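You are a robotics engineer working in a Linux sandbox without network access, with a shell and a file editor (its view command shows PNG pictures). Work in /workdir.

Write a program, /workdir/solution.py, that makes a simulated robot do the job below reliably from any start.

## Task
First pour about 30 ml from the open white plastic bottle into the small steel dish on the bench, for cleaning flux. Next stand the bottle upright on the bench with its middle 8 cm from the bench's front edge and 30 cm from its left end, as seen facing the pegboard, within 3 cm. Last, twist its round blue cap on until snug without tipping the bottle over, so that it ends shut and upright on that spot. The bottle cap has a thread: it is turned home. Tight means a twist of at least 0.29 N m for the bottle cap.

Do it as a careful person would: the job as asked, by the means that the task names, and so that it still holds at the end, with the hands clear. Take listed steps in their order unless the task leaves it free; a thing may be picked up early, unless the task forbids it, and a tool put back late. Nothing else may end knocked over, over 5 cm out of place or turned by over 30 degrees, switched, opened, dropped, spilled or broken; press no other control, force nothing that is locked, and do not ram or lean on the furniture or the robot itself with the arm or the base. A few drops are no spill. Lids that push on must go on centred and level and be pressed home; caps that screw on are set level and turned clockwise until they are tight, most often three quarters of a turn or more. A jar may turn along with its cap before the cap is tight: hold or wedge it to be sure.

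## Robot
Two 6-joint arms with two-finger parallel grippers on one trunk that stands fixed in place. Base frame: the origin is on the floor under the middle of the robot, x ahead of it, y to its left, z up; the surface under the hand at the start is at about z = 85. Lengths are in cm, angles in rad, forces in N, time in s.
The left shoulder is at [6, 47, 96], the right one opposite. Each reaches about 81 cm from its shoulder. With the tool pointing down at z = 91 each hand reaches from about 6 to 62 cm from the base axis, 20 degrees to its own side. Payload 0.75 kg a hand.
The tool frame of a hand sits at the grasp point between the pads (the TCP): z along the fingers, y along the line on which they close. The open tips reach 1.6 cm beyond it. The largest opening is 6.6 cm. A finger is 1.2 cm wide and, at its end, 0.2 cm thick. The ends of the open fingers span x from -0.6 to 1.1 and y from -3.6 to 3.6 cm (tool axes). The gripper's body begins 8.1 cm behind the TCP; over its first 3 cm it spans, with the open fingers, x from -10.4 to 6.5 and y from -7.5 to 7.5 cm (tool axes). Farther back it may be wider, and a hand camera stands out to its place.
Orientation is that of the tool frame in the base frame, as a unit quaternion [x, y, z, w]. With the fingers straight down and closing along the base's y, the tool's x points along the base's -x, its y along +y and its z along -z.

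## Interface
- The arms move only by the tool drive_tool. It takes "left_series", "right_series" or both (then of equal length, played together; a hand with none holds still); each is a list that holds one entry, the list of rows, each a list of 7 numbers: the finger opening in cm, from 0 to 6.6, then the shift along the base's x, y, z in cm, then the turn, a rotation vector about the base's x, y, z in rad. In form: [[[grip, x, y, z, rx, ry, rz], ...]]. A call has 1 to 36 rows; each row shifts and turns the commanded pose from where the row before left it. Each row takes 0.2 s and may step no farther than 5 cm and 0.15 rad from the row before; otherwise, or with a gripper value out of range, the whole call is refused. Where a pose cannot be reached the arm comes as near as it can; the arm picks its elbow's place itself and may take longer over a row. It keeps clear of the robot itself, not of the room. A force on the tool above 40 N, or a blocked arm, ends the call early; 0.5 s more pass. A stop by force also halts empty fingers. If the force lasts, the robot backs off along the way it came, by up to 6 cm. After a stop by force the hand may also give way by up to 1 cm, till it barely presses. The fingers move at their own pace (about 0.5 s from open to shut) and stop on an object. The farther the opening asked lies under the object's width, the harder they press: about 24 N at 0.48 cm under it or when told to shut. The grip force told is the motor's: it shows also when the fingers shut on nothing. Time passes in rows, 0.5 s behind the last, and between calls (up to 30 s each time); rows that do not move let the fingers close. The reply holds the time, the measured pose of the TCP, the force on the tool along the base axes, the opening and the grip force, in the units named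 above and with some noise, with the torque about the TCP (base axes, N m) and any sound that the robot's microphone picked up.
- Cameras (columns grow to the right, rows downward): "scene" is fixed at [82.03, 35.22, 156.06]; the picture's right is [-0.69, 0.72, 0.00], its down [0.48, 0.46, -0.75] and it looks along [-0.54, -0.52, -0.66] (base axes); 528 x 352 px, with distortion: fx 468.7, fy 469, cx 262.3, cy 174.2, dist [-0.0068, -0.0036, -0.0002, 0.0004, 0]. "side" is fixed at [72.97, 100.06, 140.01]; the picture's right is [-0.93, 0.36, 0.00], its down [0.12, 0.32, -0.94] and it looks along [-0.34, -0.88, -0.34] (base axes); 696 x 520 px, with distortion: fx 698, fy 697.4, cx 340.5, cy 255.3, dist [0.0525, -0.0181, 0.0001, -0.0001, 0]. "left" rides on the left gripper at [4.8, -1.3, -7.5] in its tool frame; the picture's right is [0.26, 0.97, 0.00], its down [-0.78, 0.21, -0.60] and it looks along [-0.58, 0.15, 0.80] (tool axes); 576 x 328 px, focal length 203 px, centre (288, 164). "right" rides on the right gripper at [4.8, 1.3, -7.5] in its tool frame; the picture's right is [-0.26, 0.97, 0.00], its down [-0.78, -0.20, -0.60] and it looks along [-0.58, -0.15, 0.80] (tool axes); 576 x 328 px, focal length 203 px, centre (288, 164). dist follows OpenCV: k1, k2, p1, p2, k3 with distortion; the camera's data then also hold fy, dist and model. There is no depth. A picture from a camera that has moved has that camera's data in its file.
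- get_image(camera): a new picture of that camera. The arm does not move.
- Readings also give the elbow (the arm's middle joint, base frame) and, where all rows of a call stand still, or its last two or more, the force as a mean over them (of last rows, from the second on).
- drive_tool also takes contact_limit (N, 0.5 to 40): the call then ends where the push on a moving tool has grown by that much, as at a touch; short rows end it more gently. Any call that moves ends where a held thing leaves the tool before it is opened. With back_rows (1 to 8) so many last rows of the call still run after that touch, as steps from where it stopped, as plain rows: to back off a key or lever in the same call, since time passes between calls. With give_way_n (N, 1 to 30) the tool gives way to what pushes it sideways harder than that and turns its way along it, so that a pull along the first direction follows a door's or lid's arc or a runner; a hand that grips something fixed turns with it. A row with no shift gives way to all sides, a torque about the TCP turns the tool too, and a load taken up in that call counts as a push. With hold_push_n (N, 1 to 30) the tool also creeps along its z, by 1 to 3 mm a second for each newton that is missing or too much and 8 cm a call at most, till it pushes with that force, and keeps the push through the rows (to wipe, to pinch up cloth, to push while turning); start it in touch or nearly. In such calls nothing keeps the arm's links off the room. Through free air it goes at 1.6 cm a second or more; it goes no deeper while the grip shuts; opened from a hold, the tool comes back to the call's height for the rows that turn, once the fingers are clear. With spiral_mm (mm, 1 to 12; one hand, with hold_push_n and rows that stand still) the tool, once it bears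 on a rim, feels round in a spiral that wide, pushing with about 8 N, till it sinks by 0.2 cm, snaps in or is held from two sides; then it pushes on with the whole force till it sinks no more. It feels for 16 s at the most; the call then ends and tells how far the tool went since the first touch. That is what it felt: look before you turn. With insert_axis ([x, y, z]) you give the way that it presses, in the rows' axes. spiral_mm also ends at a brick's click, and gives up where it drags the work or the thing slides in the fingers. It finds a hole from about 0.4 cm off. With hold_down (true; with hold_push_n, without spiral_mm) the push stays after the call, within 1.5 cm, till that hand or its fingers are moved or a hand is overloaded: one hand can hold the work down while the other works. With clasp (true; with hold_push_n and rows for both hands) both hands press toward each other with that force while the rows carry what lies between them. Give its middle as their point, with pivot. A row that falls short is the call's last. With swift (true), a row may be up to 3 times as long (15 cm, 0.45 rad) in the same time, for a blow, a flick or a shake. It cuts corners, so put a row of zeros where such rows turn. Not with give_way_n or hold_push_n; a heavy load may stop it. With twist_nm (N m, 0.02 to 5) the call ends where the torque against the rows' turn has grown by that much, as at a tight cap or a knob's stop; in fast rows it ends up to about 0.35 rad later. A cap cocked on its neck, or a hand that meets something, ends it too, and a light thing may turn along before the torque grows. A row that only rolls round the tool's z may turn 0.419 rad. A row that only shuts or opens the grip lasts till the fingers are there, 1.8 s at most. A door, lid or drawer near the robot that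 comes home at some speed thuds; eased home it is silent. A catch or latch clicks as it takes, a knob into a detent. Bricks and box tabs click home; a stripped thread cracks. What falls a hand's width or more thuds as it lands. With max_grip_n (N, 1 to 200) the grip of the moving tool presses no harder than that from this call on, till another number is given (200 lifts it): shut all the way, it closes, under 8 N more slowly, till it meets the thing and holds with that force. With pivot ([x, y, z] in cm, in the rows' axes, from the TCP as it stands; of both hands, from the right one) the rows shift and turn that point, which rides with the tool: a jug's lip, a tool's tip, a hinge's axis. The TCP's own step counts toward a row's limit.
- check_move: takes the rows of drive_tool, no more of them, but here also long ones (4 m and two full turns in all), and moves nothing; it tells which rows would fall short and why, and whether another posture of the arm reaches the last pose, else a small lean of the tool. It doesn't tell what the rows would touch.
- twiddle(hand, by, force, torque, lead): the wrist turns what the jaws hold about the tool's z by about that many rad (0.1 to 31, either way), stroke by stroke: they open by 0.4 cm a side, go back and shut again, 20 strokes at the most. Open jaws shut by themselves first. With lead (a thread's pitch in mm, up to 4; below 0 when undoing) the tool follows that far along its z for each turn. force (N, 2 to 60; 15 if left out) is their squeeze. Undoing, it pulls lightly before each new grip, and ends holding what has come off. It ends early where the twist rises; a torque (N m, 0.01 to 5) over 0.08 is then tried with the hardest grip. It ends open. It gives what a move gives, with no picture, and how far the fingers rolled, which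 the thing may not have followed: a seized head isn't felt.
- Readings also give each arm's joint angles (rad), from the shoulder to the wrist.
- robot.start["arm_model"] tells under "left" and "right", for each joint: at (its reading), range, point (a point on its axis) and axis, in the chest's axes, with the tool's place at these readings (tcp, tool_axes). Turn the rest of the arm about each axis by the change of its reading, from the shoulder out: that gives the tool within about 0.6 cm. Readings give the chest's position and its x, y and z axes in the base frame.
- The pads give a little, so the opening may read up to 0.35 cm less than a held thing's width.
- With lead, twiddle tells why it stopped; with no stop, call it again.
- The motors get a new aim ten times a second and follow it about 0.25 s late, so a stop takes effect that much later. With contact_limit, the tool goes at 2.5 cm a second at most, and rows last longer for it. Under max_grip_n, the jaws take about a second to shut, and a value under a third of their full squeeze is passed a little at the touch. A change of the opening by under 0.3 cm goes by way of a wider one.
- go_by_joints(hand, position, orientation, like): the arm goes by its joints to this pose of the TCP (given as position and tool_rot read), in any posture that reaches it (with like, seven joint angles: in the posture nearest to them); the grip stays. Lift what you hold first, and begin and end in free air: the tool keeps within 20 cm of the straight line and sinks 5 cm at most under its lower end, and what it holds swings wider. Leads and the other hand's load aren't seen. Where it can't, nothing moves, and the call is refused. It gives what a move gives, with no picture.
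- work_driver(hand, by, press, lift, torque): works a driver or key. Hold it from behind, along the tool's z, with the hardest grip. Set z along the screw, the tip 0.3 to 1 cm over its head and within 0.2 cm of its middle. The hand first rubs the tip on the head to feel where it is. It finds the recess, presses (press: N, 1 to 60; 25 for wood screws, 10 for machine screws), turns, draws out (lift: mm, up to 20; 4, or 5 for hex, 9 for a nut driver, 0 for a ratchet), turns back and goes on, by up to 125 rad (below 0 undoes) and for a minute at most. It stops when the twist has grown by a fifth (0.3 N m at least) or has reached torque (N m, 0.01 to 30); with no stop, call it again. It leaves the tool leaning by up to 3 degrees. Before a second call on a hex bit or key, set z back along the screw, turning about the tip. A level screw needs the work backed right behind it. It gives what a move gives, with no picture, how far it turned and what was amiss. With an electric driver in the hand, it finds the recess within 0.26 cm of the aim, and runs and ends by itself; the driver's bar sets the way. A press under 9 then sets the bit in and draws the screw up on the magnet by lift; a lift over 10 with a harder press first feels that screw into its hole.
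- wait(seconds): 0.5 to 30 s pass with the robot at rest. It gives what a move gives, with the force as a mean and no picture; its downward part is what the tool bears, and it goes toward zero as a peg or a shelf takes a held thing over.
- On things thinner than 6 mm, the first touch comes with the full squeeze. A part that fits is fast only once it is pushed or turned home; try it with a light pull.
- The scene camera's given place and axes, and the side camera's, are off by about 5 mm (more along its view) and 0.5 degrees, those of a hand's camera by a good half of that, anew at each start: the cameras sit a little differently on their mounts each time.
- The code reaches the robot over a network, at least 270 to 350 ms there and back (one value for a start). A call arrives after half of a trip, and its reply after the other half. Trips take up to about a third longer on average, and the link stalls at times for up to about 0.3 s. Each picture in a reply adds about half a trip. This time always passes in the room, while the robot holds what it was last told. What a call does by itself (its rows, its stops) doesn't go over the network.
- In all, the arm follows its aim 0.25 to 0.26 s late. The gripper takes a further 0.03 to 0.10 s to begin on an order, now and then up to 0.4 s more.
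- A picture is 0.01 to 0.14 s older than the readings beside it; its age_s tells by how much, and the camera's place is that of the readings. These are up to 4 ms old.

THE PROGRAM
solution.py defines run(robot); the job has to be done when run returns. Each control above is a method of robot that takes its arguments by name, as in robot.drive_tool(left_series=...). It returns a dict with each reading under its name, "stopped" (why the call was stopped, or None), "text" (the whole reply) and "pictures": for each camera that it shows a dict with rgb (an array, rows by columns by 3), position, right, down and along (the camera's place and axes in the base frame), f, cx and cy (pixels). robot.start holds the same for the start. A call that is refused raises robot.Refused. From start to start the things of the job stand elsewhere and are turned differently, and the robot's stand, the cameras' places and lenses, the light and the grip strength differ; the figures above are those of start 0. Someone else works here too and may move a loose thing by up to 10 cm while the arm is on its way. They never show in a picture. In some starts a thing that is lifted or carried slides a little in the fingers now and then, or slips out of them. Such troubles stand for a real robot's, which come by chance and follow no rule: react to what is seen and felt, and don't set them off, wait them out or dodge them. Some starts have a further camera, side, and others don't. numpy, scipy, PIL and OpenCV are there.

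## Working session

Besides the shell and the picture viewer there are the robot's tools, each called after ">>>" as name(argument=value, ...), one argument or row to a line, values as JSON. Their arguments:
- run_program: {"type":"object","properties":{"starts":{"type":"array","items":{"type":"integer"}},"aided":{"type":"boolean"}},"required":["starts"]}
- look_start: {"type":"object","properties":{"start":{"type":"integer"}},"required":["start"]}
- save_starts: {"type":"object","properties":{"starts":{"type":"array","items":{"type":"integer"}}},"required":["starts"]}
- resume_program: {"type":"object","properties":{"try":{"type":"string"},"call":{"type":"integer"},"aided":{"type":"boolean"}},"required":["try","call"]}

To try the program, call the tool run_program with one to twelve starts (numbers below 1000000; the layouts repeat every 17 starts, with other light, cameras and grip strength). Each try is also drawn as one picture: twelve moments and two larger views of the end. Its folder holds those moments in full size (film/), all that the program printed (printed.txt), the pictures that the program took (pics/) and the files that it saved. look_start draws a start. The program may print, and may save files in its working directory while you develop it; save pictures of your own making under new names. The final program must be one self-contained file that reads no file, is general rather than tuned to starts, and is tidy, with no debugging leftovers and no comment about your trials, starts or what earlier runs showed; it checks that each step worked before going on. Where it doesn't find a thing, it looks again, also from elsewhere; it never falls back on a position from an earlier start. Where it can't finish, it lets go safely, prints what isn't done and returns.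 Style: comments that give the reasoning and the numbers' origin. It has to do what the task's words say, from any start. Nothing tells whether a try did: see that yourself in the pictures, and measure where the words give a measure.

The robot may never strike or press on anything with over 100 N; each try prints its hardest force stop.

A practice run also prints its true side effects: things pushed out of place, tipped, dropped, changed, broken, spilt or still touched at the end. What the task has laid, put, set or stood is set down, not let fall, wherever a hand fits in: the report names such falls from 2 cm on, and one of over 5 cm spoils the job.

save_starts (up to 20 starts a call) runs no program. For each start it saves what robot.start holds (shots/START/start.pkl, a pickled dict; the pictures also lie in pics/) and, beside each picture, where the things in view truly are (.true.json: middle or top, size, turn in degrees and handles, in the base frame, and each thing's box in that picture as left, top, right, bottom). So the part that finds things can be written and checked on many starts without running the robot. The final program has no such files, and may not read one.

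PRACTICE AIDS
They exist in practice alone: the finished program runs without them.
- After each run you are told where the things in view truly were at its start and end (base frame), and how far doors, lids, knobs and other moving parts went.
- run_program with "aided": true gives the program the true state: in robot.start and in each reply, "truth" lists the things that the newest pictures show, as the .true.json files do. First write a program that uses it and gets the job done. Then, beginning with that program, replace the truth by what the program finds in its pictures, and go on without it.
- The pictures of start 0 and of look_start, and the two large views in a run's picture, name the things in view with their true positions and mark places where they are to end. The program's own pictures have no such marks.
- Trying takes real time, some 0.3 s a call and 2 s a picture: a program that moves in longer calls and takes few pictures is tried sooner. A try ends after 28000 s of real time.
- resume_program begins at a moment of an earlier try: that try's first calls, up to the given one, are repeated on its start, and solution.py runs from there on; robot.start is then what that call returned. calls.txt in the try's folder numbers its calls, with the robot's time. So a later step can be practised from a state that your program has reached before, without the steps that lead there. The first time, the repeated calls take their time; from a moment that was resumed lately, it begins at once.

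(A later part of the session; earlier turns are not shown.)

>>> run_program(
  starts=[0],
  aided=true,
)

```text
start 0: the program ran to its end; ended at 433 s after 219 calls; force stops 0; side effects: none; picture: runs/019_start0/film.png
truly, at the start (base frame, cm): alcohol bottle middle [48.3, -4.0, 91.4], turned 78.0 degrees; steel dish middle [37.6, 10.8, 86.6], turned -155.0 degrees; bench left end top [46.0, 0.0, 85.0], turned -90.0 degrees; bottle cap middle [35.0, -20.0, 85.8], turned -90.0 degrees; spare memory chip middle [55.2, -16.5, 85.8], turned -95.0 degrees; windowed chip middle [55.3, -22.2, 85.9], turned -92.0 degrees; flux brush middle [54.2, -3.2, 86.0], turned -86.0 degrees; chip tray middle [57.2, -20.0, 85.4], turned -90.0 degrees; tester socket lever middle [58.5, -31.1, 90.1], turned to 0.0 degrees (shut 0.0, open 85.0); spare memory chip middle [59.2, -16.5, 85.8], turned -86.0 degrees; windowed chip middle [59.1, -22.2, 85.9], turned -87.0 degrees; test key middle [59.2, -37.0, 87.8], slid to -0.0 (shut 0.0, open 0.2); memory chip tester middle [61.7, -34.0, 87.2], turned -90.0 degrees; block battery middle [65.1, -26.4, 85.8], turned -6.0 degrees; cartridge middle [65.9, -7.7, 86.0], turned -85.0 degrees; cartridge middle [65.9, -0.2, 86.0], turned -93.0 degrees
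truly, at the end (base frame, cm): alcohol bottle middle [35.8, -8.5, 91.4], turned 80.0 degrees; steel dish middle [37.6, 10.8, 86.6], turned -155.0 degrees; bench left end top [46.0, 0.0, 85.0], turned -90.0 degrees; bottle cap middle [35.8, -8.5, 97.4], turned 100.0 degrees; tester socket lever middle [58.5, -31.1, 90.1], turned to 0.0 degrees (shut 0.0, open 85.0); windowed chip middle [55.3, -22.2, 85.9], turned -92.0 degrees; spare memory chip middle [55.2, -16.5, 85.8], turned -95.0 degrees; test key middle [59.2, -37.0, 87.8], slid to -0.0 (shut 0.0, open 0.2); chip tray middle [57.2, -20.0, 85.4], turned -90.0 degrees
truly, parts that move: tester socket lever turns from 0 (shut) to 85 (open) degrees: 0 at the start, 0 to 0 on the way, 0 at the end; test key slides from 0 (shut) to 2 (open) mm: -0 at the start, -0 to -0 on the way, -0 at the end; eraser drawer slides from 0 (shut) to 85 (open) mm: 0 at the start, 0 to 0 on the way, 0 at the end; eraser start key slides from 0 (shut) to 2 (open) mm: -0 at the start, -0 to -0 on the way, -0 at the end; eraser timer dial turns from 0 (shut) to 270 (open) degrees: 0 at the start, 0 to 0 on the way, 0 at the end
```

```bash
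cd /workdir; cat runs/019_start0/notes.txt | grep -v settle | cut -c1-260
```

```text
4 c6 p3  candidates bottle [47.64, -4.26, 0.93] [25.26, -10.97, 0.32] [63.75, -20.63, 0.32] <b [48.3, -4.0, 91.4] t0 y78>
4 c6 p3  candidates dish [36.88, 10.74, 1.19] [66.64, -9.88, 0.45] [56.42, -25.51, 0.43] <d [37.6, 10.8, 86.6] t0 y-155>
4 c6 p3  candidates cap [34.0, -20.71, 1.4] [65.79, -2.17, 0.63] [63.6, -25.86, 0.56] <c [35.0, -20.0, 85.8] t0 y-90>
31 c9 p4  locate bottle [47.64, -4.26, 85.0] [48.51, -2.38, 84.87] [-0.03, -0.04, 1.0] 0.54 <b [48.3, -4.0, 91.4] t0 y78>
36 c11 p5  near -20.0 [40.96, 0.48, 95.24] [49.83, -2.45, 85.33] [-4.24, -2.5] 0.6 <b [48.3, -4.0, 91.4] t0 y78>
40 c14 p6  near -20.0 [44.91, -1.42, 92.09] [49.14, -2.93, 85.01] [1.14, -0.31] 0.63 <b [48.3, -4.0, 91.4] t0 y78>
44 c16 p7  near -20.0 [49.11, -2.84, 91.34] [48.75, -3.0, 84.96] [2.44, 0.01] 0.58 <b [48.3, -4.0, 91.4] t0 y78>
50 c20 p8   hold left [5.63, -0.07, 3.03] [-0.9, 0.02, -0.44] 0.55 <b [48.3, -4.0, 91.4] t0 y78>
50 c22 p10  spot [47.64, -4.35, 85.12] 0.59 [34.14, -9.94, 85.0] arm [48.75, -3.0, 84.96] <b [48.3, -4.0, 91.4] t0 y78>
55 c24 p11   hold left [5.56, -0.17, 3.05] [-0.9, 0.02, -0.44] 0.57 <b [48.5, -4.0, 92.6] t0 y78>
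58 c25 p11  pour plan -49.58 -49.58 0.31 46.88 50.0 26 3.85
68 c29 p12  locate dish [36.88, 10.74, 85.0] [37.66, 10.95, 85.17] [-0.01, -0.01, 1.0] 0.68 <d [37.6, 10.8, 86.6] t0 y-155>
68 c30 p13   hold left [5.54, -0.09, 3.11] [-0.89, 0.02, -0.45] 0.59 <b [33.4, 13.8, 99.8] t27 y51>
75 c33 p14  lip [37.74, 11.04, 85.11] [-0.75, -0.66] 0.64 [36.79, 11.98, 97.41] [36.84, 11.33, 97.56] 0.31 64.75 66.76 <b [33.0, 15.7, 94.6] t64 y47> <d [37.6, 10.8, 86.6] t0 y-155>
75 c34 p15   hold left [5.56, -0.11, 3.04] [-0.9, 0.02, -0.44] 0.59 <b [33.0, 15.7, 94.6] t64 y47>
79 c37 p16  lip [37.57, 10.87, 85.24] [-0.29, -0.29] 0.66 [36.93, 12.49, 96.76] [37.21, 12.15, 96.84] 0.32 62.79 65.57 <b [33.2, 16.3, 93.8] t63 y47> <d [37.6, 10.8, 86.6] t0 y-155>
79 c38 p17   hold left [5.6, -0.1, 3.07] [-0.9, 0.02, -0.44] 0.6 <b [33.2, 16.3, 93.8] t63 y47>
86 c42 p18  tilt 72.0 72.26 0.0 [32.46, 16.91, 92.64] [29.59, 1.28, 98.85] <b [32.5, 16.1, 91.9] t69 y46>
91 c46 p19  tilt 73.3 73.51 0.0 [32.54, 16.84, 92.7] [29.62, 1.25, 98.86] <b [32.6, 16.1, 92.0] t71 y46>
97 c50 p20  tilt 74.6 74.42 0.0 [32.46, 16.83, 92.63] [29.62, 1.25, 98.89] <b [32.6, 16.1, 91.9] t72 y46>
102 c54 p21  tilt 75.9 75.85 0.0 [32.57, 16.85, 92.43] [29.62, 1.25, 98.91] <b [32.6, 16.1, 91.7] t73 y45>
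108 c58 p22  tilt 77.2 77.24 13.02 [32.4, 16.82, 92.36] [29.6, 1.27, 98.94] <b [32.5, 16.1, 91.6] t74 y45>
113 c62 p23  tilt 78.5 78.74 0.0 [32.49, 16.8, 92.15] [29.61, 1.26, 98.96] <b [32.5, 16.1, 91.3] t76 y45>
119 c66 p24  tilt 79.8 79.74 0.0 [32.5, 16.84, 92.12] [29.63, 1.25, 98.99] <b [32.5, 16.1, 91.3] t77 y45>
124 c70 p25  tilt 81.1 81.11 14.42 [32.52, 16.81, 92.04] [29.63, 1.25, 99.01] <b [32.5, 16.1, 91.2] t78 y45>
130 c74 p26  tilt 82.4 82.4 0.0 [32.53, 16.8, 92.25] [29.63, 1.25, 99.03] <b [32.6, 16.1, 91.4] t79 y45>
136 c78 p27  tilt 83.7 83.67 13.02 [32.52, 16.79, 92.43] [29.63, 1.25, 99.04] <b [32.5, 16.1, 91.5] t81 y44>
141 c82 p28  tilt 85.0 84.78 17.24 [32.49, 16.79, 92.6] [29.61, 1.26, 99.04] <b [32.5, 16.1, 91.7] t82 y44>
147 c86 p29  tilt 86.3 86.03 20.09 [32.6, 16.72, 92.71] [29.61, 1.26, 99.05] <b [32.6, 16.1, 91.8] t83 y44>
152 c90 p30  tilt 87.56 87.92 40.69 [32.53, 16.78, 92.66] [29.61, 1.26, 99.06] <b [32.5, 16.2, 91.7] t85 y43>
173 c97 p32   hold left [5.52, -0.06, 3.13] [-0.89, 0.02, -0.45] 0.53 <b [34.5, -9.6, 95.7] t3 y78>
184 c105 p32  down 4 [35.4, -8.65, 85.03] [-0.46, 0.6] <b [34.6, -9.5, 91.5] t2 y79>
198 c112 p35  spot [33.93, -10.0, 85.14] 0.63 [33.93, -9.97, 85.0] arm [35.33, -8.65, 84.97] <b [34.8, -9.6, 91.4] t0 y79>
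198 c112 p35  stood [35.33, -8.65, 84.97] [35.33, -8.61, 84.82] <b [34.8, -9.6, 91.4] t0 y79>
204 c114 p36  locate cap [34.0, -20.71, 85.0] [35.83, -20.7, 84.69] [0.01, 0.0, 1.0] 0.95 <c [35.0, -20.0, 85.8] t0 y-90>
208 c117 p37  cap [35.69, -20.86, 93.19] [35.4, -20.25, 84.66] [0.31, 0.69] 0.93 <c [35.0, -20.0, 85.8] t0 y-90>
213 c119 p38  cap [35.32, -20.29, 93.12] [35.66, -20.32, 84.82] [-0.54, -0.09] 0.95 <c [35.0, -20.0, 85.8] t0 y-90>
213 c119 p38   calibrate [35.29, -19.9, 86.35] [2.46, 2.18] [-0.05, -0.14] [-0.08, 0.05, 0.1, 0.08, -0.08, 0.08, -0.09, 0.02, -0.12]
213 c119 p38  pick -2.6 2.2
218 c122 p39  cap [35.29, -19.93, 88.45] [35.32, -19.83, 84.82] [0.64, -1.06] 0.91 <c [35.0, -20.0, 85.8] t0 y-90>
224 c126 p40  cap [35.35, -19.81, 86.69] [35.33, -19.85, 84.79] [0.77, -1.28] 0.9 <c [35.0, -20.0, 85.8] t0 y-90>
226 c128 p41   hold right [-0.08, -0.01, 1.89] [0.02, 0.02, -1.0] 0.82 <c [35.0, -19.9, 85.8] t0 y-90>
228 c130 p42   hold right [-0.12, -0.03, 1.9] [0.03, 0.03, -1.0] 0.82 <c [34.9, -20.0, 88.1] t0 y-90>
243 c134 p43  locate bottle [35.33, -8.65, 84.97] [34.61, -8.69, 84.55] [0.01, 0.0, 1.0] 0.52 <b [34.8, -9.6, 91.4] t0 y79>
248 c136 p44  near -25.0 [27.3, -5.18, 93.93] [35.35, -8.57, 85.21] [0.45, 0.4] 0.62 <b [34.8, -9.6, 91.4] t0 y79>
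253 c139 p45  near -25.0 [31.39, -6.66, 91.96] [35.32, -8.69, 85.16] [1.21, 0.41] 0.59 <b [34.8, -9.6, 91.4] t0 y79>
256 c141 p46  near -25.0 [35.47, -8.56, 90.65] [35.73, -8.75, 85.22] [-0.67, -0.15] 0.5 <b [34.8, -9.6, 91.4] t0 y79>
259 c143 p47   hold left [5.26, -0.02, 1.55] [-0.97, 0.0, -0.25] 0.49 <b [34.8, -9.5, 91.4] t0 y79>
267 c146 p48   hold right [-0.1, -0.03, 1.89] [0.03, 0.04, -1.0] 0.76 <c [35.7, -8.7, 105.9] t4 y-79>
267 c146 p48  mouth [35.1, -8.98, 97.79] [0.36, -1.21] 0.76 cap [35.97, -8.47, 104.79] <c [35.7, -8.7, 105.9] t4 y-79> <b [34.8, -9.5, 91.4] t0 y79>
272 c149 p49   hold right [-0.18, -0.03, 1.97] [0.04, 0.04, -1.0] 0.82 <c [34.8, -9.2, 101.6] t3 y-79>
272 c149 p49  mouth [35.22, -9.17, 97.71] [0.76, -1.25] 0.74 cap [35.07, -9.06, 100.46] <c [34.8, -9.2, 101.6] t3 y-79> <b [34.8, -9.5, 91.4] t0 y79>
279 c153 p50   hold right [-0.23, -0.01, 1.97] [0.04, 0.04, -1.0] 0.83 <c [35.0, -9.4, 98.7] t3 y-79>
279 c153 p50  depth [-0.06, 0.03, 0.22] <c [35.0, -9.4, 98.7] t3 y-79> <b [34.9, -9.5, 91.4] t0 y79>
288 c154 p50   ! drive_tool stopped in row 8 (right hand): it sank and bears again, or is held from two sides; the commanded pose is now the measured one {'the right tool went since the first touch': [0.27, 0.17, -0.64]}
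288 c155 p51   hold right [-0.26, -0.05, 1.67] [0.39, 0.04, -0.92] 0.75 <c [35.3, -9.1, 98.2] t22 y-80>
288 c155 p51  depth [-0.28, -0.18, 0.57] <c [35.3, -9.1, 98.2] t22 y-80> <b [34.9, -9.4, 91.4] t0 y79>
298 c156 p51   ! drive_tool stopped in row 28 (right hand): the torque grew by the amount asked; the commanded pose is now the measured one {}
298 c156 p51  roll True -1.22 -0.09 [35.93, -9.19, 98.49] 2.59 <c [35.7, -9.2, 97.9] t21 y-153> <b [35.4, -9.1, 91.5] t2 y80>
299 c157 p51  snug -1.21 0.11 2.59 <c [35.7, -9.2, 97.9] t21 y-154>
300 c158 p51  snug -1.18 0.12 2.59 <c [35.7, -9.2, 97.9] t21 y-155>
301 c159 p51  snug -1.16 0.1 2.59 <c [35.7, -9.2, 97.9] t21 y-157>
302 c160 p51  snug -1.13 0.11 2.59 <c [35.7, -9.2, 97.9] t21 y-158>
303 c161 p51  snug -1.11 0.1 2.59 <c [35.8, -9.2, 97.9] t21 y-160>
304 c162 p51  snug -1.08 0.14 2.59 <c [35.8, -9.2, 97.9] t21 y-161>
305 c163 p51  snug -1.06 0.04 2.59 <c [35.8, -9.2, 97.9] t21 y-163>
306 c164 p51  snug -1.03 0.06 2.59 <c [35.8, -9.2, 97.9] t22 y-164>
307 c165 p51  snug -1.0 0.04 2.59 <c [35.8, -9.2, 98.0] t22 y-166>
308 c166 p51  snug -0.98 -0.01 2.59 <c [35.8, -9.2, 98.0] t22 y-167>
314 c167 p51   ! drive_tool stopped in row 19 (right hand): the torque grew by the amount asked; the commanded pose is now the measured one {}
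314 c167 p51  roll True -0.12 0.01 [35.9, -9.1, 98.52] 2.6 <c [35.9, -9.0, 97.9] t22 y148> <b [35.8, -8.9, 91.5] t3 y80>
316 c168 p51  snug -0.12 0.28 2.6 <c [35.9, -9.0, 97.9] t22 y147>
316 c169 p51  snug -0.1 0.21 2.6 <c [35.9, -9.0, 98.0] t22 y146>
318 c170 p51  snug -0.06 0.17 2.6 <c [35.9, -9.0, 98.0] t23 y144>
319 c171 p51  snug -0.04 0.15 2.6 <c [35.9, -9.0, 98.0] t23 y143>
320 c172 p51  snug -0.01 0.03 2.6 <c [35.9, -9.0, 98.0] t23 y141>
321 c173 p51  snug 0.02 0.13 2.6 <c [35.9, -9.0, 98.0] t23 y140>
322 c174 p51  snug 0.04 0.09 2.6 <c [35.9, -9.0, 98.1] t23 y138>
323 c175 p51  snug 0.06 0.01 2.6 <c [35.9, -8.9, 98.1] t23 y137>
324 c176 p51  snug 0.1 0.08 2.6 <c [35.9, -8.9, 98.1] t24 y135>
325 c177 p51  snug 0.12 0.02 2.6 <c [35.9, -8.9, 98.1] t24 y134>
333 c178 p51   ! drive_tool stopped in row 27 (right hand): the torque grew by the amount asked; the commanded pose is now the measured one {}
333 c178 p51  roll True 1.37 0.0 [35.78, -8.58, 98.58] 2.59 <c [35.9, -8.8, 98.0] t27 y65> <b [36.0, -8.9, 91.5] t3 y80>
334 c179 p51  snug 1.39 -0.01 2.59 <c [35.9, -8.7, 98.0] t27 y64>
335 c180 p51  snug 1.41 0.04 2.59 <c [35.9, -8.7, 98.0] t27 y62>
336 c181 p51  snug 1.44 0.01 2.59 <c [35.9, -8.7, 98.1] t27 y61>
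337 c182 p51  snug 1.46 0.02 2.59 <c [35.9, -8.7, 98.1] t27 y60>
338 c183 p51  snug 1.49 0.03 2.59 <c [35.9, -8.7, 98.1] t27 y58>
339 c184 p51  snug 1.51 -0.02 2.59 <c [35.9, -8.7, 98.1] t27 y57>
340 c185 p51  snug 1.54 -0.02 2.59 <c [35.9, -8.7, 98.1] t27 y55>
341 c186 p51  snug 1.56 0.09 2.59 <c [35.9, -8.7, 98.1] t27 y54>
342 c187 p51  snug 1.59 -0.03 2.59 <c [35.8, -8.7, 98.1] t27 y53>
343 c188 p51  snug 1.62 -0.05 2.59 <c [35.8, -8.7, 98.1] t27 y51>
350 c189 p51  roll False 2.51 0.15 [36.05, -8.28, 98.56] 2.59 <c [36.0, -8.7, 97.9] t22 y0> <b [36.0, -8.9, 91.5] t2 y80>
368 c196 p52  cap [36.33, -8.47, 100.45] [36.6, -8.61, 96.68] [0.67, -0.86] 0.72 <c [36.2, -8.8, 97.7] t2 y-1>
374 c200 p53  cap [36.6, -8.67, 98.63] [36.62, -8.65, 96.67] [1.67, -1.27] 0.82 <c [36.2, -8.8, 97.7] t2 y-1>
376 c202 p54   hold right [-0.09, 0.05, 2.05] [0.03, 0.01, -1.0] 0.68 <c [36.3, -8.9, 97.7] t3 y-1>
390 c203 p54  roll False -0.86 0.07 [36.66, -8.95, 98.44] 2.6 <c [36.5, -8.7, 97.6] t3 y-103> <b [36.2, -8.7, 91.5] t3 y80>
398 c204 p54  roll False 0.89 0.1 [36.63, -8.79, 98.25] 2.59 <c [36.8, -8.8, 97.5] t4 y157> <b [36.4, -8.7, 91.5] t4 y80>
405 c205 p54   ! drive_tool stopped in row 24 (right hand): the torque grew by the amount asked; the commanded pose is now the measured one {}
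405 c205 p54  roll True 1.99 -0.23 [36.65, -8.67, 98.06] 2.7 <c [36.7, -9.0, 97.5] t4 y101> <b [36.3, -8.8, 91.5] t4 y80>
406 c206 p54  snug 2.0 0.07 2.7 <c [36.7, -9.0, 97.5] t4 y100>
407 c207 p54  snug 2.0 0.32 2.7 <c [36.7, -9.0, 97.5] t4 y100>
408 c208 p54  snug 2.01 0.5 2.69 <c [36.7, -9.0, 97.5] t5 y100>
432 c219 p58  spot [34.96, -8.96, 85.11] 0.59 [34.02, -9.92, 85.0] arm [35.73, -8.75, 85.22] <b [35.8, -8.5, 91.4] t0 y80>
432 c219 p58  end [34.79, -9.71, 85.11] <b [35.8, -8.5, 91.4] t0 y80> <c [35.8, -8.5, 97.4] t0 y100>
```

```bash
cd /workdir && ls && cat mk.sh dev.sh && wc -l dev/*.py
```

```text
__pycache__
dev
dev.sh
mk.sh
pics
pnp.py
runs
shots
solution.py
start0
tab.py
#!/bin/sh
# ./mk.sh part... -> solution.py
cd /workdir/dev; for p in "$@"; do cat $p.py; done > ../solution.py; python3 -m py_compile ../solution.py
#!/bin/sh
cd /workdir; ./mk.sh a_head c_view d_shape d2_bench b_arm f_job z_dev
   66 dev/a_head.py
  288 dev/b_arm.py
   62 dev/c_view.py
   47 dev/cal.py
   69 dev/d2_bench.py
  211 dev/d_shape.py
   34 dev/data.py
   27 dev/e1.py
   21 dev/e2.py
   14 dev/e3.py
   18 dev/e4.py
   80 dev/e5.py
   12 dev/e6.py
   11 dev/e7.py
   31 dev/e8.py
  536 dev/f_job.py
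   26 dev/fric.py
   20 dev/jl.py
   82 dev/lib0.py
   18 dev/mont.py
   13 dev/rect.py
   22 dev/rig_dev.py
   29 dev/stiff.py
   33 dev/z_dev.py
 1770 total
```

```bash
cd /workdir && cat dev/a_head.py dev/c_view.py dev/d_shape.py dev/d2_bench.py
```

```text
"""Pour 30 ml from the bottle into the dish, stand the bottle on its spot, and screw its cap on."""
from collections import namedtuple
from itertools import product

import cv2
import numpy as np
from scipy.spatial.transform import Rotation

POUR_ML = 30.0                     # these five come from the task; lengths are in cm throughout
FROM_FRONT, FROM_END = 8.0, 30.0
TIGHT_NM = 0.29
BENCH_Z = 85.0

UP = np.array([0.0, 0.0, 1.0])
DEG = np.pi / 180


class Trouble(Exception):
    """A step did not work, and trying again did not help."""


def unit(v):
    return np.asarray(v, float) / np.linalg.norm(v)


def dot(a, b):
    return np.einsum("...k,...k", a, b)


def turn(vector):
    return cv2.Rodrigues(np.asarray(vector, float))[0]


def turn_of(matrix):
    return Rotation.from_matrix(matrix).as_rotvec()


def turn_between(a, b):
    """The smallest turn that takes the direction a to b."""
    axis = np.cross(a, b)
    size = np.linalg.norm(axis)
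    return turn(axis / size * np.arctan2(size, a @ b)) if size > 1e-9 else np.eye(3)


def angle_between(a, b):
    return np.arctan2(np.linalg.norm(np.cross(a, b)), a @ b)


def heading(azimuth):
    return np.array([np.cos(azimuth), np.sin(azimuth), 0.0])


def aim(azimuth, pitch):
    """Tool axes with the fingers towards `azimuth`, `pitch` below level, closing level."""
    ahead = heading(azimuth)
    z = ahead * np.cos(pitch) - UP * np.sin(pitch)
    x = -ahead * np.sin(pitch) - UP * np.cos(pitch)
    return np.column_stack([x, np.cross(z, x), z])


def eased(steps):
    """Fractions from 0 to 1 that start and end gently; the longest step is 1.5 / steps."""
    t = np.linspace(0, 1, steps + 1)
    return t * t * (3 - 2 * t)


# ---------------------------------------------------------------- pictures

GREY, BLUE, LEVEL = range(3)       # a picture's planes: brightness, blueness, brightness round about


class View:
    """A picture, freed of distortion and colour cast, with the pose of its camera."""

    def __init__(self, picture, hand=None):
        self.focal = np.array([picture["f"], picture.get("fy", picture["f"])])
        self.centre = np.array([picture["cx"], picture["cy"]]) - 0.5
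        self.eye = np.array(picture["position"], float)
        self.axes = Rotation.from_matrix([picture[name] for name in ("right", "down", "along")]).as_matrix()
        self.hand = hand           # for a hand's camera: TCP, tool axes and opening
        self.screens = []          # balls (x, y, z, radius) round whatever hides a part of the picture
        rgb = np.asarray(picture["rgb"], np.float32)
        if "dist" in picture:
            lens = np.array([[self.focal[0], 0, self.centre[0]], [0, self.focal[1], self.centre[1]], [0, 0, 1]])
            rgb = cv2.undistort(rgb, lens, np.array(picture["dist"], float))
        grey = rgb.mean(axis=2)
        lit = (grey > 25) & (grey < 230)
        if lit.any():              # most of the room is grey, so the median colour is the cast
            rgb = rgb / np.median(rgb[lit] / grey[lit, None], axis=0)
        # The 15 keeps the grain of dark places from counting as contrast.
        self.planes = np.dstack([grey, rgb[..., 2] - rgb[..., 0], cv2.GaussianBlur(grey, (0, 0), 3) + 15])

    def project(self, points):
        local = (points - self.eye) @ self.axes.T
        return local[..., :2] / np.maximum(local[..., 2:], 0.1) * self.focal + self.centre

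    def rays(self, pixels):
        flat = (pixels - self.centre) / self.focal
        rays = np.concatenate([flat, np.ones_like(flat[..., :1])], axis=-1) @ self.axes
        return rays / np.linalg.norm(rays, axis=-1, keepdims=True)

    def sees(self, points):
        """Which points lie in the picture, and not behind one of this hand's fingers."""
        pixels = self.project(points)
        seen = np.all((pixels > 2) & (pixels < np.array(self.planes.shape[1::-1]) - 3), axis=-1)
        sight = points - self.eye
        for ball in self.screens:
            middle = ball[:3] - self.eye
            seen &= sight @ middle < np.sqrt(max(middle @ middle - ball[3] ** 2, 0) * dot(sight, sight))
        if self.hand:
            place, rot, opening = self.hand
            eye, points = (self.eye - place) @ rot, (points - place) @ rot
            # Where the line of sight leaves the gap between the fingers, it may run into one.
            # The tips end at z = 1.6 and x = 1.1; behind them a finger widens by about 0.35 cm a cm.
            share = (np.sign(points[..., 1]) * (opening / 2 - 0.1) - eye[1]) / (points[..., 1] - eye[1] + 1e-9)
            x, z = (eye[k] + share * (points[..., k] - eye[k]) for k in (0, 2))
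            seen &= ~((share > 0) & (share < 0.97) & (z < 1.9) & (x < 1.9 - 0.37 * z))
        return seen


def sample(image, pixels):
    """The image's values at these pixels (any shape, column and row last)."""
    flat = np.asarray(pixels, np.float32).reshape(-1, 2)
    padded = np.resize(flat, (len(flat) // 1024 + 1, 1024, 2))     # remap takes no long strips
    values = cv2.remap(image, padded, None, cv2.INTER_LINEAR, borderMode=cv2.BORDER_REPLICATE)
    return values.reshape(-1, *image.shape[2:])[:len(flat)].reshape(pixels.shape[:-1] + image.shape[2:])


# ---------------------------------------------------------------- round things

# How an edge shows: the plane, weights for three samples across it, whether its sign is free,
# and the contrast (as a share of the brightness round about) from which it counts in full.
CONTOUR = (GREY, (1, 0, -1), True, 0.2)
BLUE_ENDS = (BLUE, (1, 0, -1), False, 0.3)
BLUE_BEGINS = (BLUE, (-1, 0, 1), False, 0.3)
BRIGHT_ENDS = (GREY, (1, 0, -1), False, 0.2)
BRIGHT_BEGINS = (GREY, (-1, 0, 1), False, 0.2)
DARK_LINE = (GREY, (0.5, -1, 0.5), False, 0.3)
BRIGHT_LINE = (GREY, (-0.5, 1, -0.5), False, 0.25)

# An edge point: its radius, height and angle from the side nearest to the camera; on a smooth
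# contour, which of the two sides; the (radial, axial) normals of the faces that meet there and the
# way across it; whether it is a mark and no contour; and how it shows.
EDGE = np.dtype([("r", float), ("z", float), ("angle", float), ("side", int), ("face", float, 2),
                 ("other", float, 2), ("across", float, 2), ("mark", bool),
                 ("plane", int), ("taps", float, 3), ("free", bool), ("contrast", float)])

Seen = namedtuple("Seen", "foot axis match")    # a thing's pose, and the share of its edges that are there


class Outline:
    """Where a round thing's edges fall in a view, for many places of its foot at once."""

    def __init__(self, edges, view, feet, axis):
        sight = view.eye - feet
        rise = (sight @ axis)[:, None]
        near = sight - rise * axis
        distance = np.linalg.norm(near, axis=1, keepdims=True) + 1e-9
        near = (near / distance)[:, None]
        beside = np.cross(axis, near)
        up, face, other = rise - edges["z"], edges["face"].T, edges["other"].T
        grazing = (edges["r"] - face[1] / (face[0] + 1e-9) * up) / distance
        angle = np.where(edges["side"], edges["side"] * np.arccos(np.clip(grazing, -1, 1)), edges["angle"])
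        out = distance * np.cos(angle) - edges["r"]
        face, other = ((normal[0] * out + normal[1] * up) / np.hypot(out, up) for normal in (face, other))
        # A corner is on the contour where just one of its two faces is turned to the camera.
        due = np.where(edges["side"], abs(grazing) < 1, np.where(edges["mark"], abs(face - 1) < 0.75, face * other < 0))
        due |= ~edges["face"].any(axis=1)
        used = due.any(axis=0)
        self.edges = edges = edges[used]
        cos, sin = np.cos(angle[:, used, None]), np.sin(angle[:, used, None])
        radial = cos * near + sin * beside
        self.points = feet[:, None] + edges["r"][:, None] * radial + edges["z"][:, None] * axis
        self.pixels = view.project(self.points)
        tangent = np.where(edges["side"][:, None], edges["face"][:, :1] * axis - edges["face"][:, 1:] * radial,
                           cos * beside - sin * near)
        sight = self.points - view.eye
        across = np.cross(sight, tangent)
        # An edge seen end-on crowds its points into a few pixels, so each of them counts for less.
        self.due = due[:, used] * np.linalg.norm(across, axis=-1) / np.linalg.norm(sight, axis=-1)
        self.seen = self.due * view.sees(self.points)
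        across *= np.sign(dot(across, edges["across"][:, :1] * radial + edges["across"][:, 1:] * axis))[..., None]
        across /= np.linalg.norm(across @ view.axes[:2].T, axis=-1, keepdims=True) + 1e-9
        self.normals = across @ view.axes[:2].T
        # How many pixels a shift of 1 cm along each base axis moves an edge along its normal.
        self.gain = across * view.focal[0] / np.maximum(sight @ view.axes[2], 0.1)[..., None]

    def strength(self, planes, width, offsets=0.0):
        """How clearly each edge shows `offsets` pixels along its normal, with taps `width` apart."""
        taps = offsets + np.array([[-width], [0], [width]])
        values = sample(planes, self.pixels[:, :, None] + taps * self.normals[:, :, None])
        values = np.where(self.edges["plane"][:, None] == BLUE, values[..., BLUE], values[..., GREY])
        response = dot(values, self.edges["taps"]) / (sample(planes, self.pixels)[..., LEVEL] * self.edges["contrast"])
        return np.where(self.edges["free"], abs(response), response)

    def match(self, found, kinds):
        """The share of the edges that were found. Contour and marks must both be there, a hidden
        edge counts a little against a guess, and very few edge points prove nothing."""
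        shares = []
        for kind in kinds:
            seen, due = (np.where(self.edges["mark"] == kind, which, 0) for which in (self.seen, self.due))
            shares.append(np.sum(found * seen, axis=-1) / (np.sum(0.6 * seen + 0.4 * due, axis=-1) + 1))
        return np.prod(np.maximum(shares, 0), axis=0) ** (1 / len(shares))


class Shape:
    """A body of revolution, as the edges that it shows: its contour, and circles marked on it.

    The profile lists (radius, height) from the foot up. A mark is (radius, height, look, facing);
    it shows where a surface with the normal `facing` would, or all round if that is None.
    """

    def __init__(self, name, profile, contour, marks, spacing, sure):
        self.name, self.sure = name, sure      # from the match `sure` on, a find is believed
        corners = np.array([(0, 0), *profile, (0, profile[-1][1])], float)
        self.profile, (self.radius, self.height) = corners[1:-1], corners.max(axis=0)
        normals = [unit((b[1] - a[1], a[0] - b[0])) for a, b in zip(corners, corners[1:])]
        edges = []

        def round_about(radius):
            count = max(12, int(2 * np.pi * radius / spacing))
            return (np.arange(count) + 0.5) * 2 * np.pi / count - np.pi

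        if contour:
            for corner, below, above in zip(corners[1:], normals, normals[1:]):
                if below[0] * above[1] > below[1] * above[0]:
                    edges += [(*corner, angle, 0, below, above, below + above, False, *contour)
                              for angle in round_about(corner[0])]
            for a, b, normal in zip(corners[1:], corners[2:], normals[1:-1]):
                count = int(np.linalg.norm(b - a) / spacing) + 1
                edges += [(*(a + (b - a) * (k + 0.5) / count), 0, side, normal, normal, normal, False, *contour)
                          for k in range(count) for side in (-1, 1)]
        for radius, height, look, facing, (first, last) in marks:
            normal, across = (unit(facing), (0, 1)) if facing else ((0, 0), (1, 0))
            edges += [(radius, height, angle, 0, normal, normal, across, True, *look)
                      for angle in round_about(radius) if first * DEG <= abs(angle) < last * DEG]
        self.edges = np.array(edges, EDGE)
        self.kinds = np.unique(self.edges["mark"])

    def balls(self, foot, axis=UP, margin=0.0):
        """Balls (x, y, z, radius) along its axis that stand in for it."""
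        count = int(self.height / self.radius) + 1
        heights = (np.arange(count) + 0.5) * self.height / count
        radii = np.interp(heights - self.radius / 2, self.profile[:, 1], self.profile[:, 0])
        return np.column_stack([foot + np.outer(heights, axis), 1.15 * radii + margin])

    def fit(self, view, foot, axis, **doubt):
        """The best fit from guesses a little nearer and farther, as shading can pass for a narrower contour."""
        sight = foot + axis * self.height / 2 - view.eye
        return max((self.pull(view, foot + sight * share, axis, **doubt) for share in (-0.06, -0.03, 0, 0.03, 0.06)),
                   key=lambda seen: seen.match)

    def pull(self, view, foot, axis, shift=1.0, lean=4 * DEG, reach=0.5):
        """Pull a guess onto the picture's edges, looking up to `reach` cm for them.

        `shift` (cm, or one value for each base axis) and `lean` tell how far the guess may be off.
        """
        middle = foot + axis * self.height / 2
        scale = view.focal[0] / max((middle - view.eye) @ view.axes[2], 2)
        trust = np.diag(np.r_[np.ones(3) / shift, np.ones(3) / lean] ** 2)
        moved = np.zeros(6)
        for window in [*np.geomspace(max(2.5, reach * scale), 1.5, 8), 1.5, 1.5]:
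            outline = Outline(self.edges, view, foot[None], axis)
            if outline.seen.sum() < 4:
                return Seen(foot, axis, 0.0)
            offsets = np.arange(-int(2 * window) - 1, int(2 * window) + 2) / 2
            strength = outline.strength(view.planes, 1.5, offsets[:, None, None, None])
            before, here, after, offsets = strength[:-2], strength[1:-1], strength[2:], offsets[1:-1]
            # Of the peaks along each normal, a clear one near the guess wins.
            merit = np.where((here >= before) & (here > after), np.tanh(here), 0)
            best = np.argmax(merit / (1 + (offsets[:, None] / window) ** 2), axis=0), np.arange(here.shape[1])
            bend = np.minimum(before + after - 2 * here, -1e-6)[best]
            gap = offsets[best[0]] + np.clip((before - after)[best] / (4 * bend), -0.25, 0.25)
            clear = np.maximum(merit[best], 0) * outline.seen[0]
            slopes = np.hstack([outline.gain[0], np.cross(outline.points[0] - middle, outline.gain[0])])
            step = np.zeros(6)
            for _ in range(4):     # edges that disagree with the rest lose their say
                weight = clear / (1 + ((gap - slopes @ step) / (0.6 * window)) ** 2) ** 2 / max(1, window / 3) ** 2
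                step = np.linalg.solve(slopes.T * weight @ slopes + trust, slopes.T * weight @ gap - trust @ moved)
            moved += step
            middle, axis = middle + step[:3], turn(step[3:]) @ axis
            foot = middle - axis * self.height / 2
        return Seen(foot, axis, float(outline.match(clear / (1 + (gap - slopes @ step) ** 4), self.kinds)[0]))

    def scores(self, view, planes, width, feet, every):
        """A rough match for each of many upright guesses, from every so-manieth edge point."""
        outlines = (Outline(self.edges[::every], view, some, UP) for some in np.array_split(feet, len(feet) // 2000 + 1))
        return np.concatenate([o.match(np.tanh(o.strength(planes, width)), self.kinds) for o in outlines])

    def search(self, view, around, within):
        """The likeliest places, best first, where this thing stands on the bench near `around`."""
        middle = np.array([around[0], around[1], BENCH_Z + self.height / 2])
        # Guesses lie a third of a cm apart across the view, and 7 % apart along it.
        pixel = max(0.8, 0.17 * view.focal[0] / np.linalg.norm(middle - view.eye))
        height, width = view.planes.shape[:2]
        rays = view.rays(np.mgrid[0:width:2 * pixel, 0:height:2 * pixel].reshape(2, -1).T)
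        # A hand's camera truly sits up to 1.5 cm and 0.1 rad from its reading.
        shift, lean = (1.5, 0.1) if view.hand else (0.3, 0.003)
        feet = []
        for distance in 6 * 1.07 ** np.arange(56):
            off = view.eye + rays * distance - middle
            slack = shift + distance * (0.035 * abs(rays[:, 2]) + lean * np.hypot(rays[:, 0], rays[:, 1]))
            feet.append(off[(abs(off[:, 2]) < slack) & (np.hypot(off[:, 0], off[:, 1]) < within)])
        feet = np.concatenate(feet) + middle - UP * self.height / 2
        if not len(feet):
            return []
        soft = cv2.GaussianBlur(view.planes, (0, 0), 0.7 * pixel)
        feet = feet[np.argsort(-self.scores(view, soft, 2 * pixel, feet, 5))[:2000]]
        scores, finds = self.scores(view, soft, 2 * pixel, feet, 1), []
        rays = (feet - view.eye) / np.linalg.norm(feet - view.eye, axis=1, keepdims=True)
        while len(finds) < 6 and scores.max() > 0.5 * max([0.2] + [find.match for find in finds]):
            best = np.argmax(scores)
            foot = feet[best]
            if not view.hand:      # a fixed camera is good enough to put the guess on the bench
                foot = foot + (foot - view.eye) * (BENCH_Z - foot[2]) / (foot[2] - view.eye[2])
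            fit = self.fit if view.hand else self.pull
            finds.append(fit(view, foot, UP, shift=np.array([3, 3, shift]), lean=lean))
            scores[np.linalg.norm(rays - rays[best], axis=1) < 4 * pixel / view.focal[0]] = 0
        return sorted(finds, key=lambda find: -find.match)

    def find(self, view, around, within):
        """The best of them, if it can be believed."""
        finds = self.search(view, around, within)
        return finds[0] if finds and finds[0].match > self.sure else None


# The things' sizes (cm), measured in close pictures.
ROUND = (0, 180)
BODY = [(2.3, 0), (2.6, 0.3), (2.6, 8.8), (2.41, 9.3), (1.94, 10), (1.45, 10.75), (1.14, 11.2), (1.14, 12.8)]
BOTTLE = Shape("bottle", BODY, CONTOUR, [(2.6, 6.9, BLUE_BEGINS, (1, 0), ROUND), (2.6, 7.79, BLUE_ENDS, (1, 0), ROUND),
                                         (1.38, 11.0, DARK_LINE, (1, 0), ROUND)], 0.4, 0.33)
NECK = Shape("bottle", BODY, None, [(1.4, 10.9, BLUE_ENDS, None, (0, 100)), (1.14, 11.1, BLUE_BEGINS, None, (0, 80)),
                                    (1.0, 12.8, BRIGHT_BEGINS, None, (0, 120)), (2.58, 8.85, CONTOUR, None, (65, 125))], 0.2, 0.45)
CAP = Shape("cap", [(1.4, 0), (1.4, 1.6)], BLUE_ENDS, [], 0.18, 0.42)
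CAP_TOP = Shape("cap", [(1.4, 0), (1.4, 1.6)], None,
                [(1.38, 1.57, BRIGHT_ENDS, None, (0, 70)), (1.38, 1.57, BLUE_ENDS, None, (70, 180))], 0.12, 0.5)
DISH = Shape("dish", [(3.35, 0), (4.0, 3.3)], None, [(3.85, 3.27, BRIGHT_LINE, None, ROUND)], 0.35, 0.5)




# ---------------------------------------------------------------- the bench's edges

def bench_edge(view, inside, outward, length):
    """The first straight edge on the bench's plane on the way `outward` from the point `inside`.

    It is followed for `length` cm to either side. Gives a point on it and its normal, or None.
    """
    steps, along = np.arange(0, 45, 0.2), np.arange(-length, length, 0.2)
    # The bench stands about square to the robot; a hand's camera adds its own lean.
    normals = [turn(UP * angle) @ outward for angle in np.arange(-20, 21) * (0.4 if view.hand else 0.2) * DEG]
    contrast = np.zeros((len(normals), len(steps) - 2))
    for row, normal in zip(contrast, normals):
        points = inside + steps[:, None, None] * normal + along[:, None] * np.cross(UP, normal)
        values = sample(view.planes, view.project(points))
        grey = np.where(view.sees(points), values[..., GREY], np.nan)
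        # What lies beyond the edge changes along it, so it is judged in pieces of 3 cm,
        # of which two in three must show it.
        rise = (grey[2:] - grey[:-2]) / values[1:-1, :, LEVEL]
        pieces = abs(rise.reshape(len(rise), -1, 15).mean(axis=2))
        enough = np.isfinite(pieces).sum(axis=1) >= 3
        if enough.any():
            row[enough] = np.nanpercentile(pieces[enough], 35, axis=1)
    clear = np.flatnonzero(contrast.max(axis=0) > 0.11)      # the bench's mottling stays under 0.08
    if not len(clear):
        return None
    near = contrast[:, clear[0]:clear[0] + 5]
    angle, step = np.unravel_index(np.argmax(near), near.shape)
    return inside + steps[1 + clear[0] + step] * normals[angle], normals[angle]


def spot_in(view, feet):
    """Where the bottle is to stand, by the edges that this view shows beyond the things' feet."""
    end = bench_edge(view, np.array([feet[:, 0].mean(), feet[:, 1].max() - 2, BENCH_Z]), heading(np.pi / 2), 12)
    if end is None:
        return None
    front = bench_edge(view, np.array([feet[:, 0].min() + 2, end[0][1] - 22, BENCH_Z]), heading(np.pi), 18)
    if front is None:
        return None
    on_front = front[0] + np.cross(UP, front[1]) * (FROM_END + (front[0] - end[0]) @ end[1])
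    return on_front - FROM_FRONT * front[1]


# ---------------------------------------------------------------- liquid in the dish

HEIGHTS = np.arange(-0.8, 2.4, 0.04)


def inner_radius(height):
    return 3.25 + 0.18 * height


def far_wall(view, dish):
    """The picture's brightness on the dish's far inner wall, a row for each of HEIGHTS."""
    away = unit(np.cross(np.cross(dish.axis, dish.foot - view.eye), dish.axis))
    angles = np.linspace(-50, 50, 41)[:, None] * DEG
    radial = np.cos(angles) * away + np.sin(angles) * np.cross(dish.axis, away)
    points = dish.foot + inner_radius(HEIGHTS)[:, None, None] * radial + HEIGHTS[:, None, None] * dish.axis
    return sample(view.planes, view.project(points))[..., GREY]


def poured(before, after):
    """How many ml the dish holds, from the height up to which its wall has changed."""
    change = np.median(np.log((after + 15) / (before + 15)), axis=1)
    step = change[:-12] - change[12:]
    best = np.argmax(abs(step))
    depth = max(HEIGHTS[best + 6] - 0.1, 0)
    return np.pi * inner_radius(0.1 + depth / 2) ** 2 * depth * (abs(step[best]) > 0.06)
```

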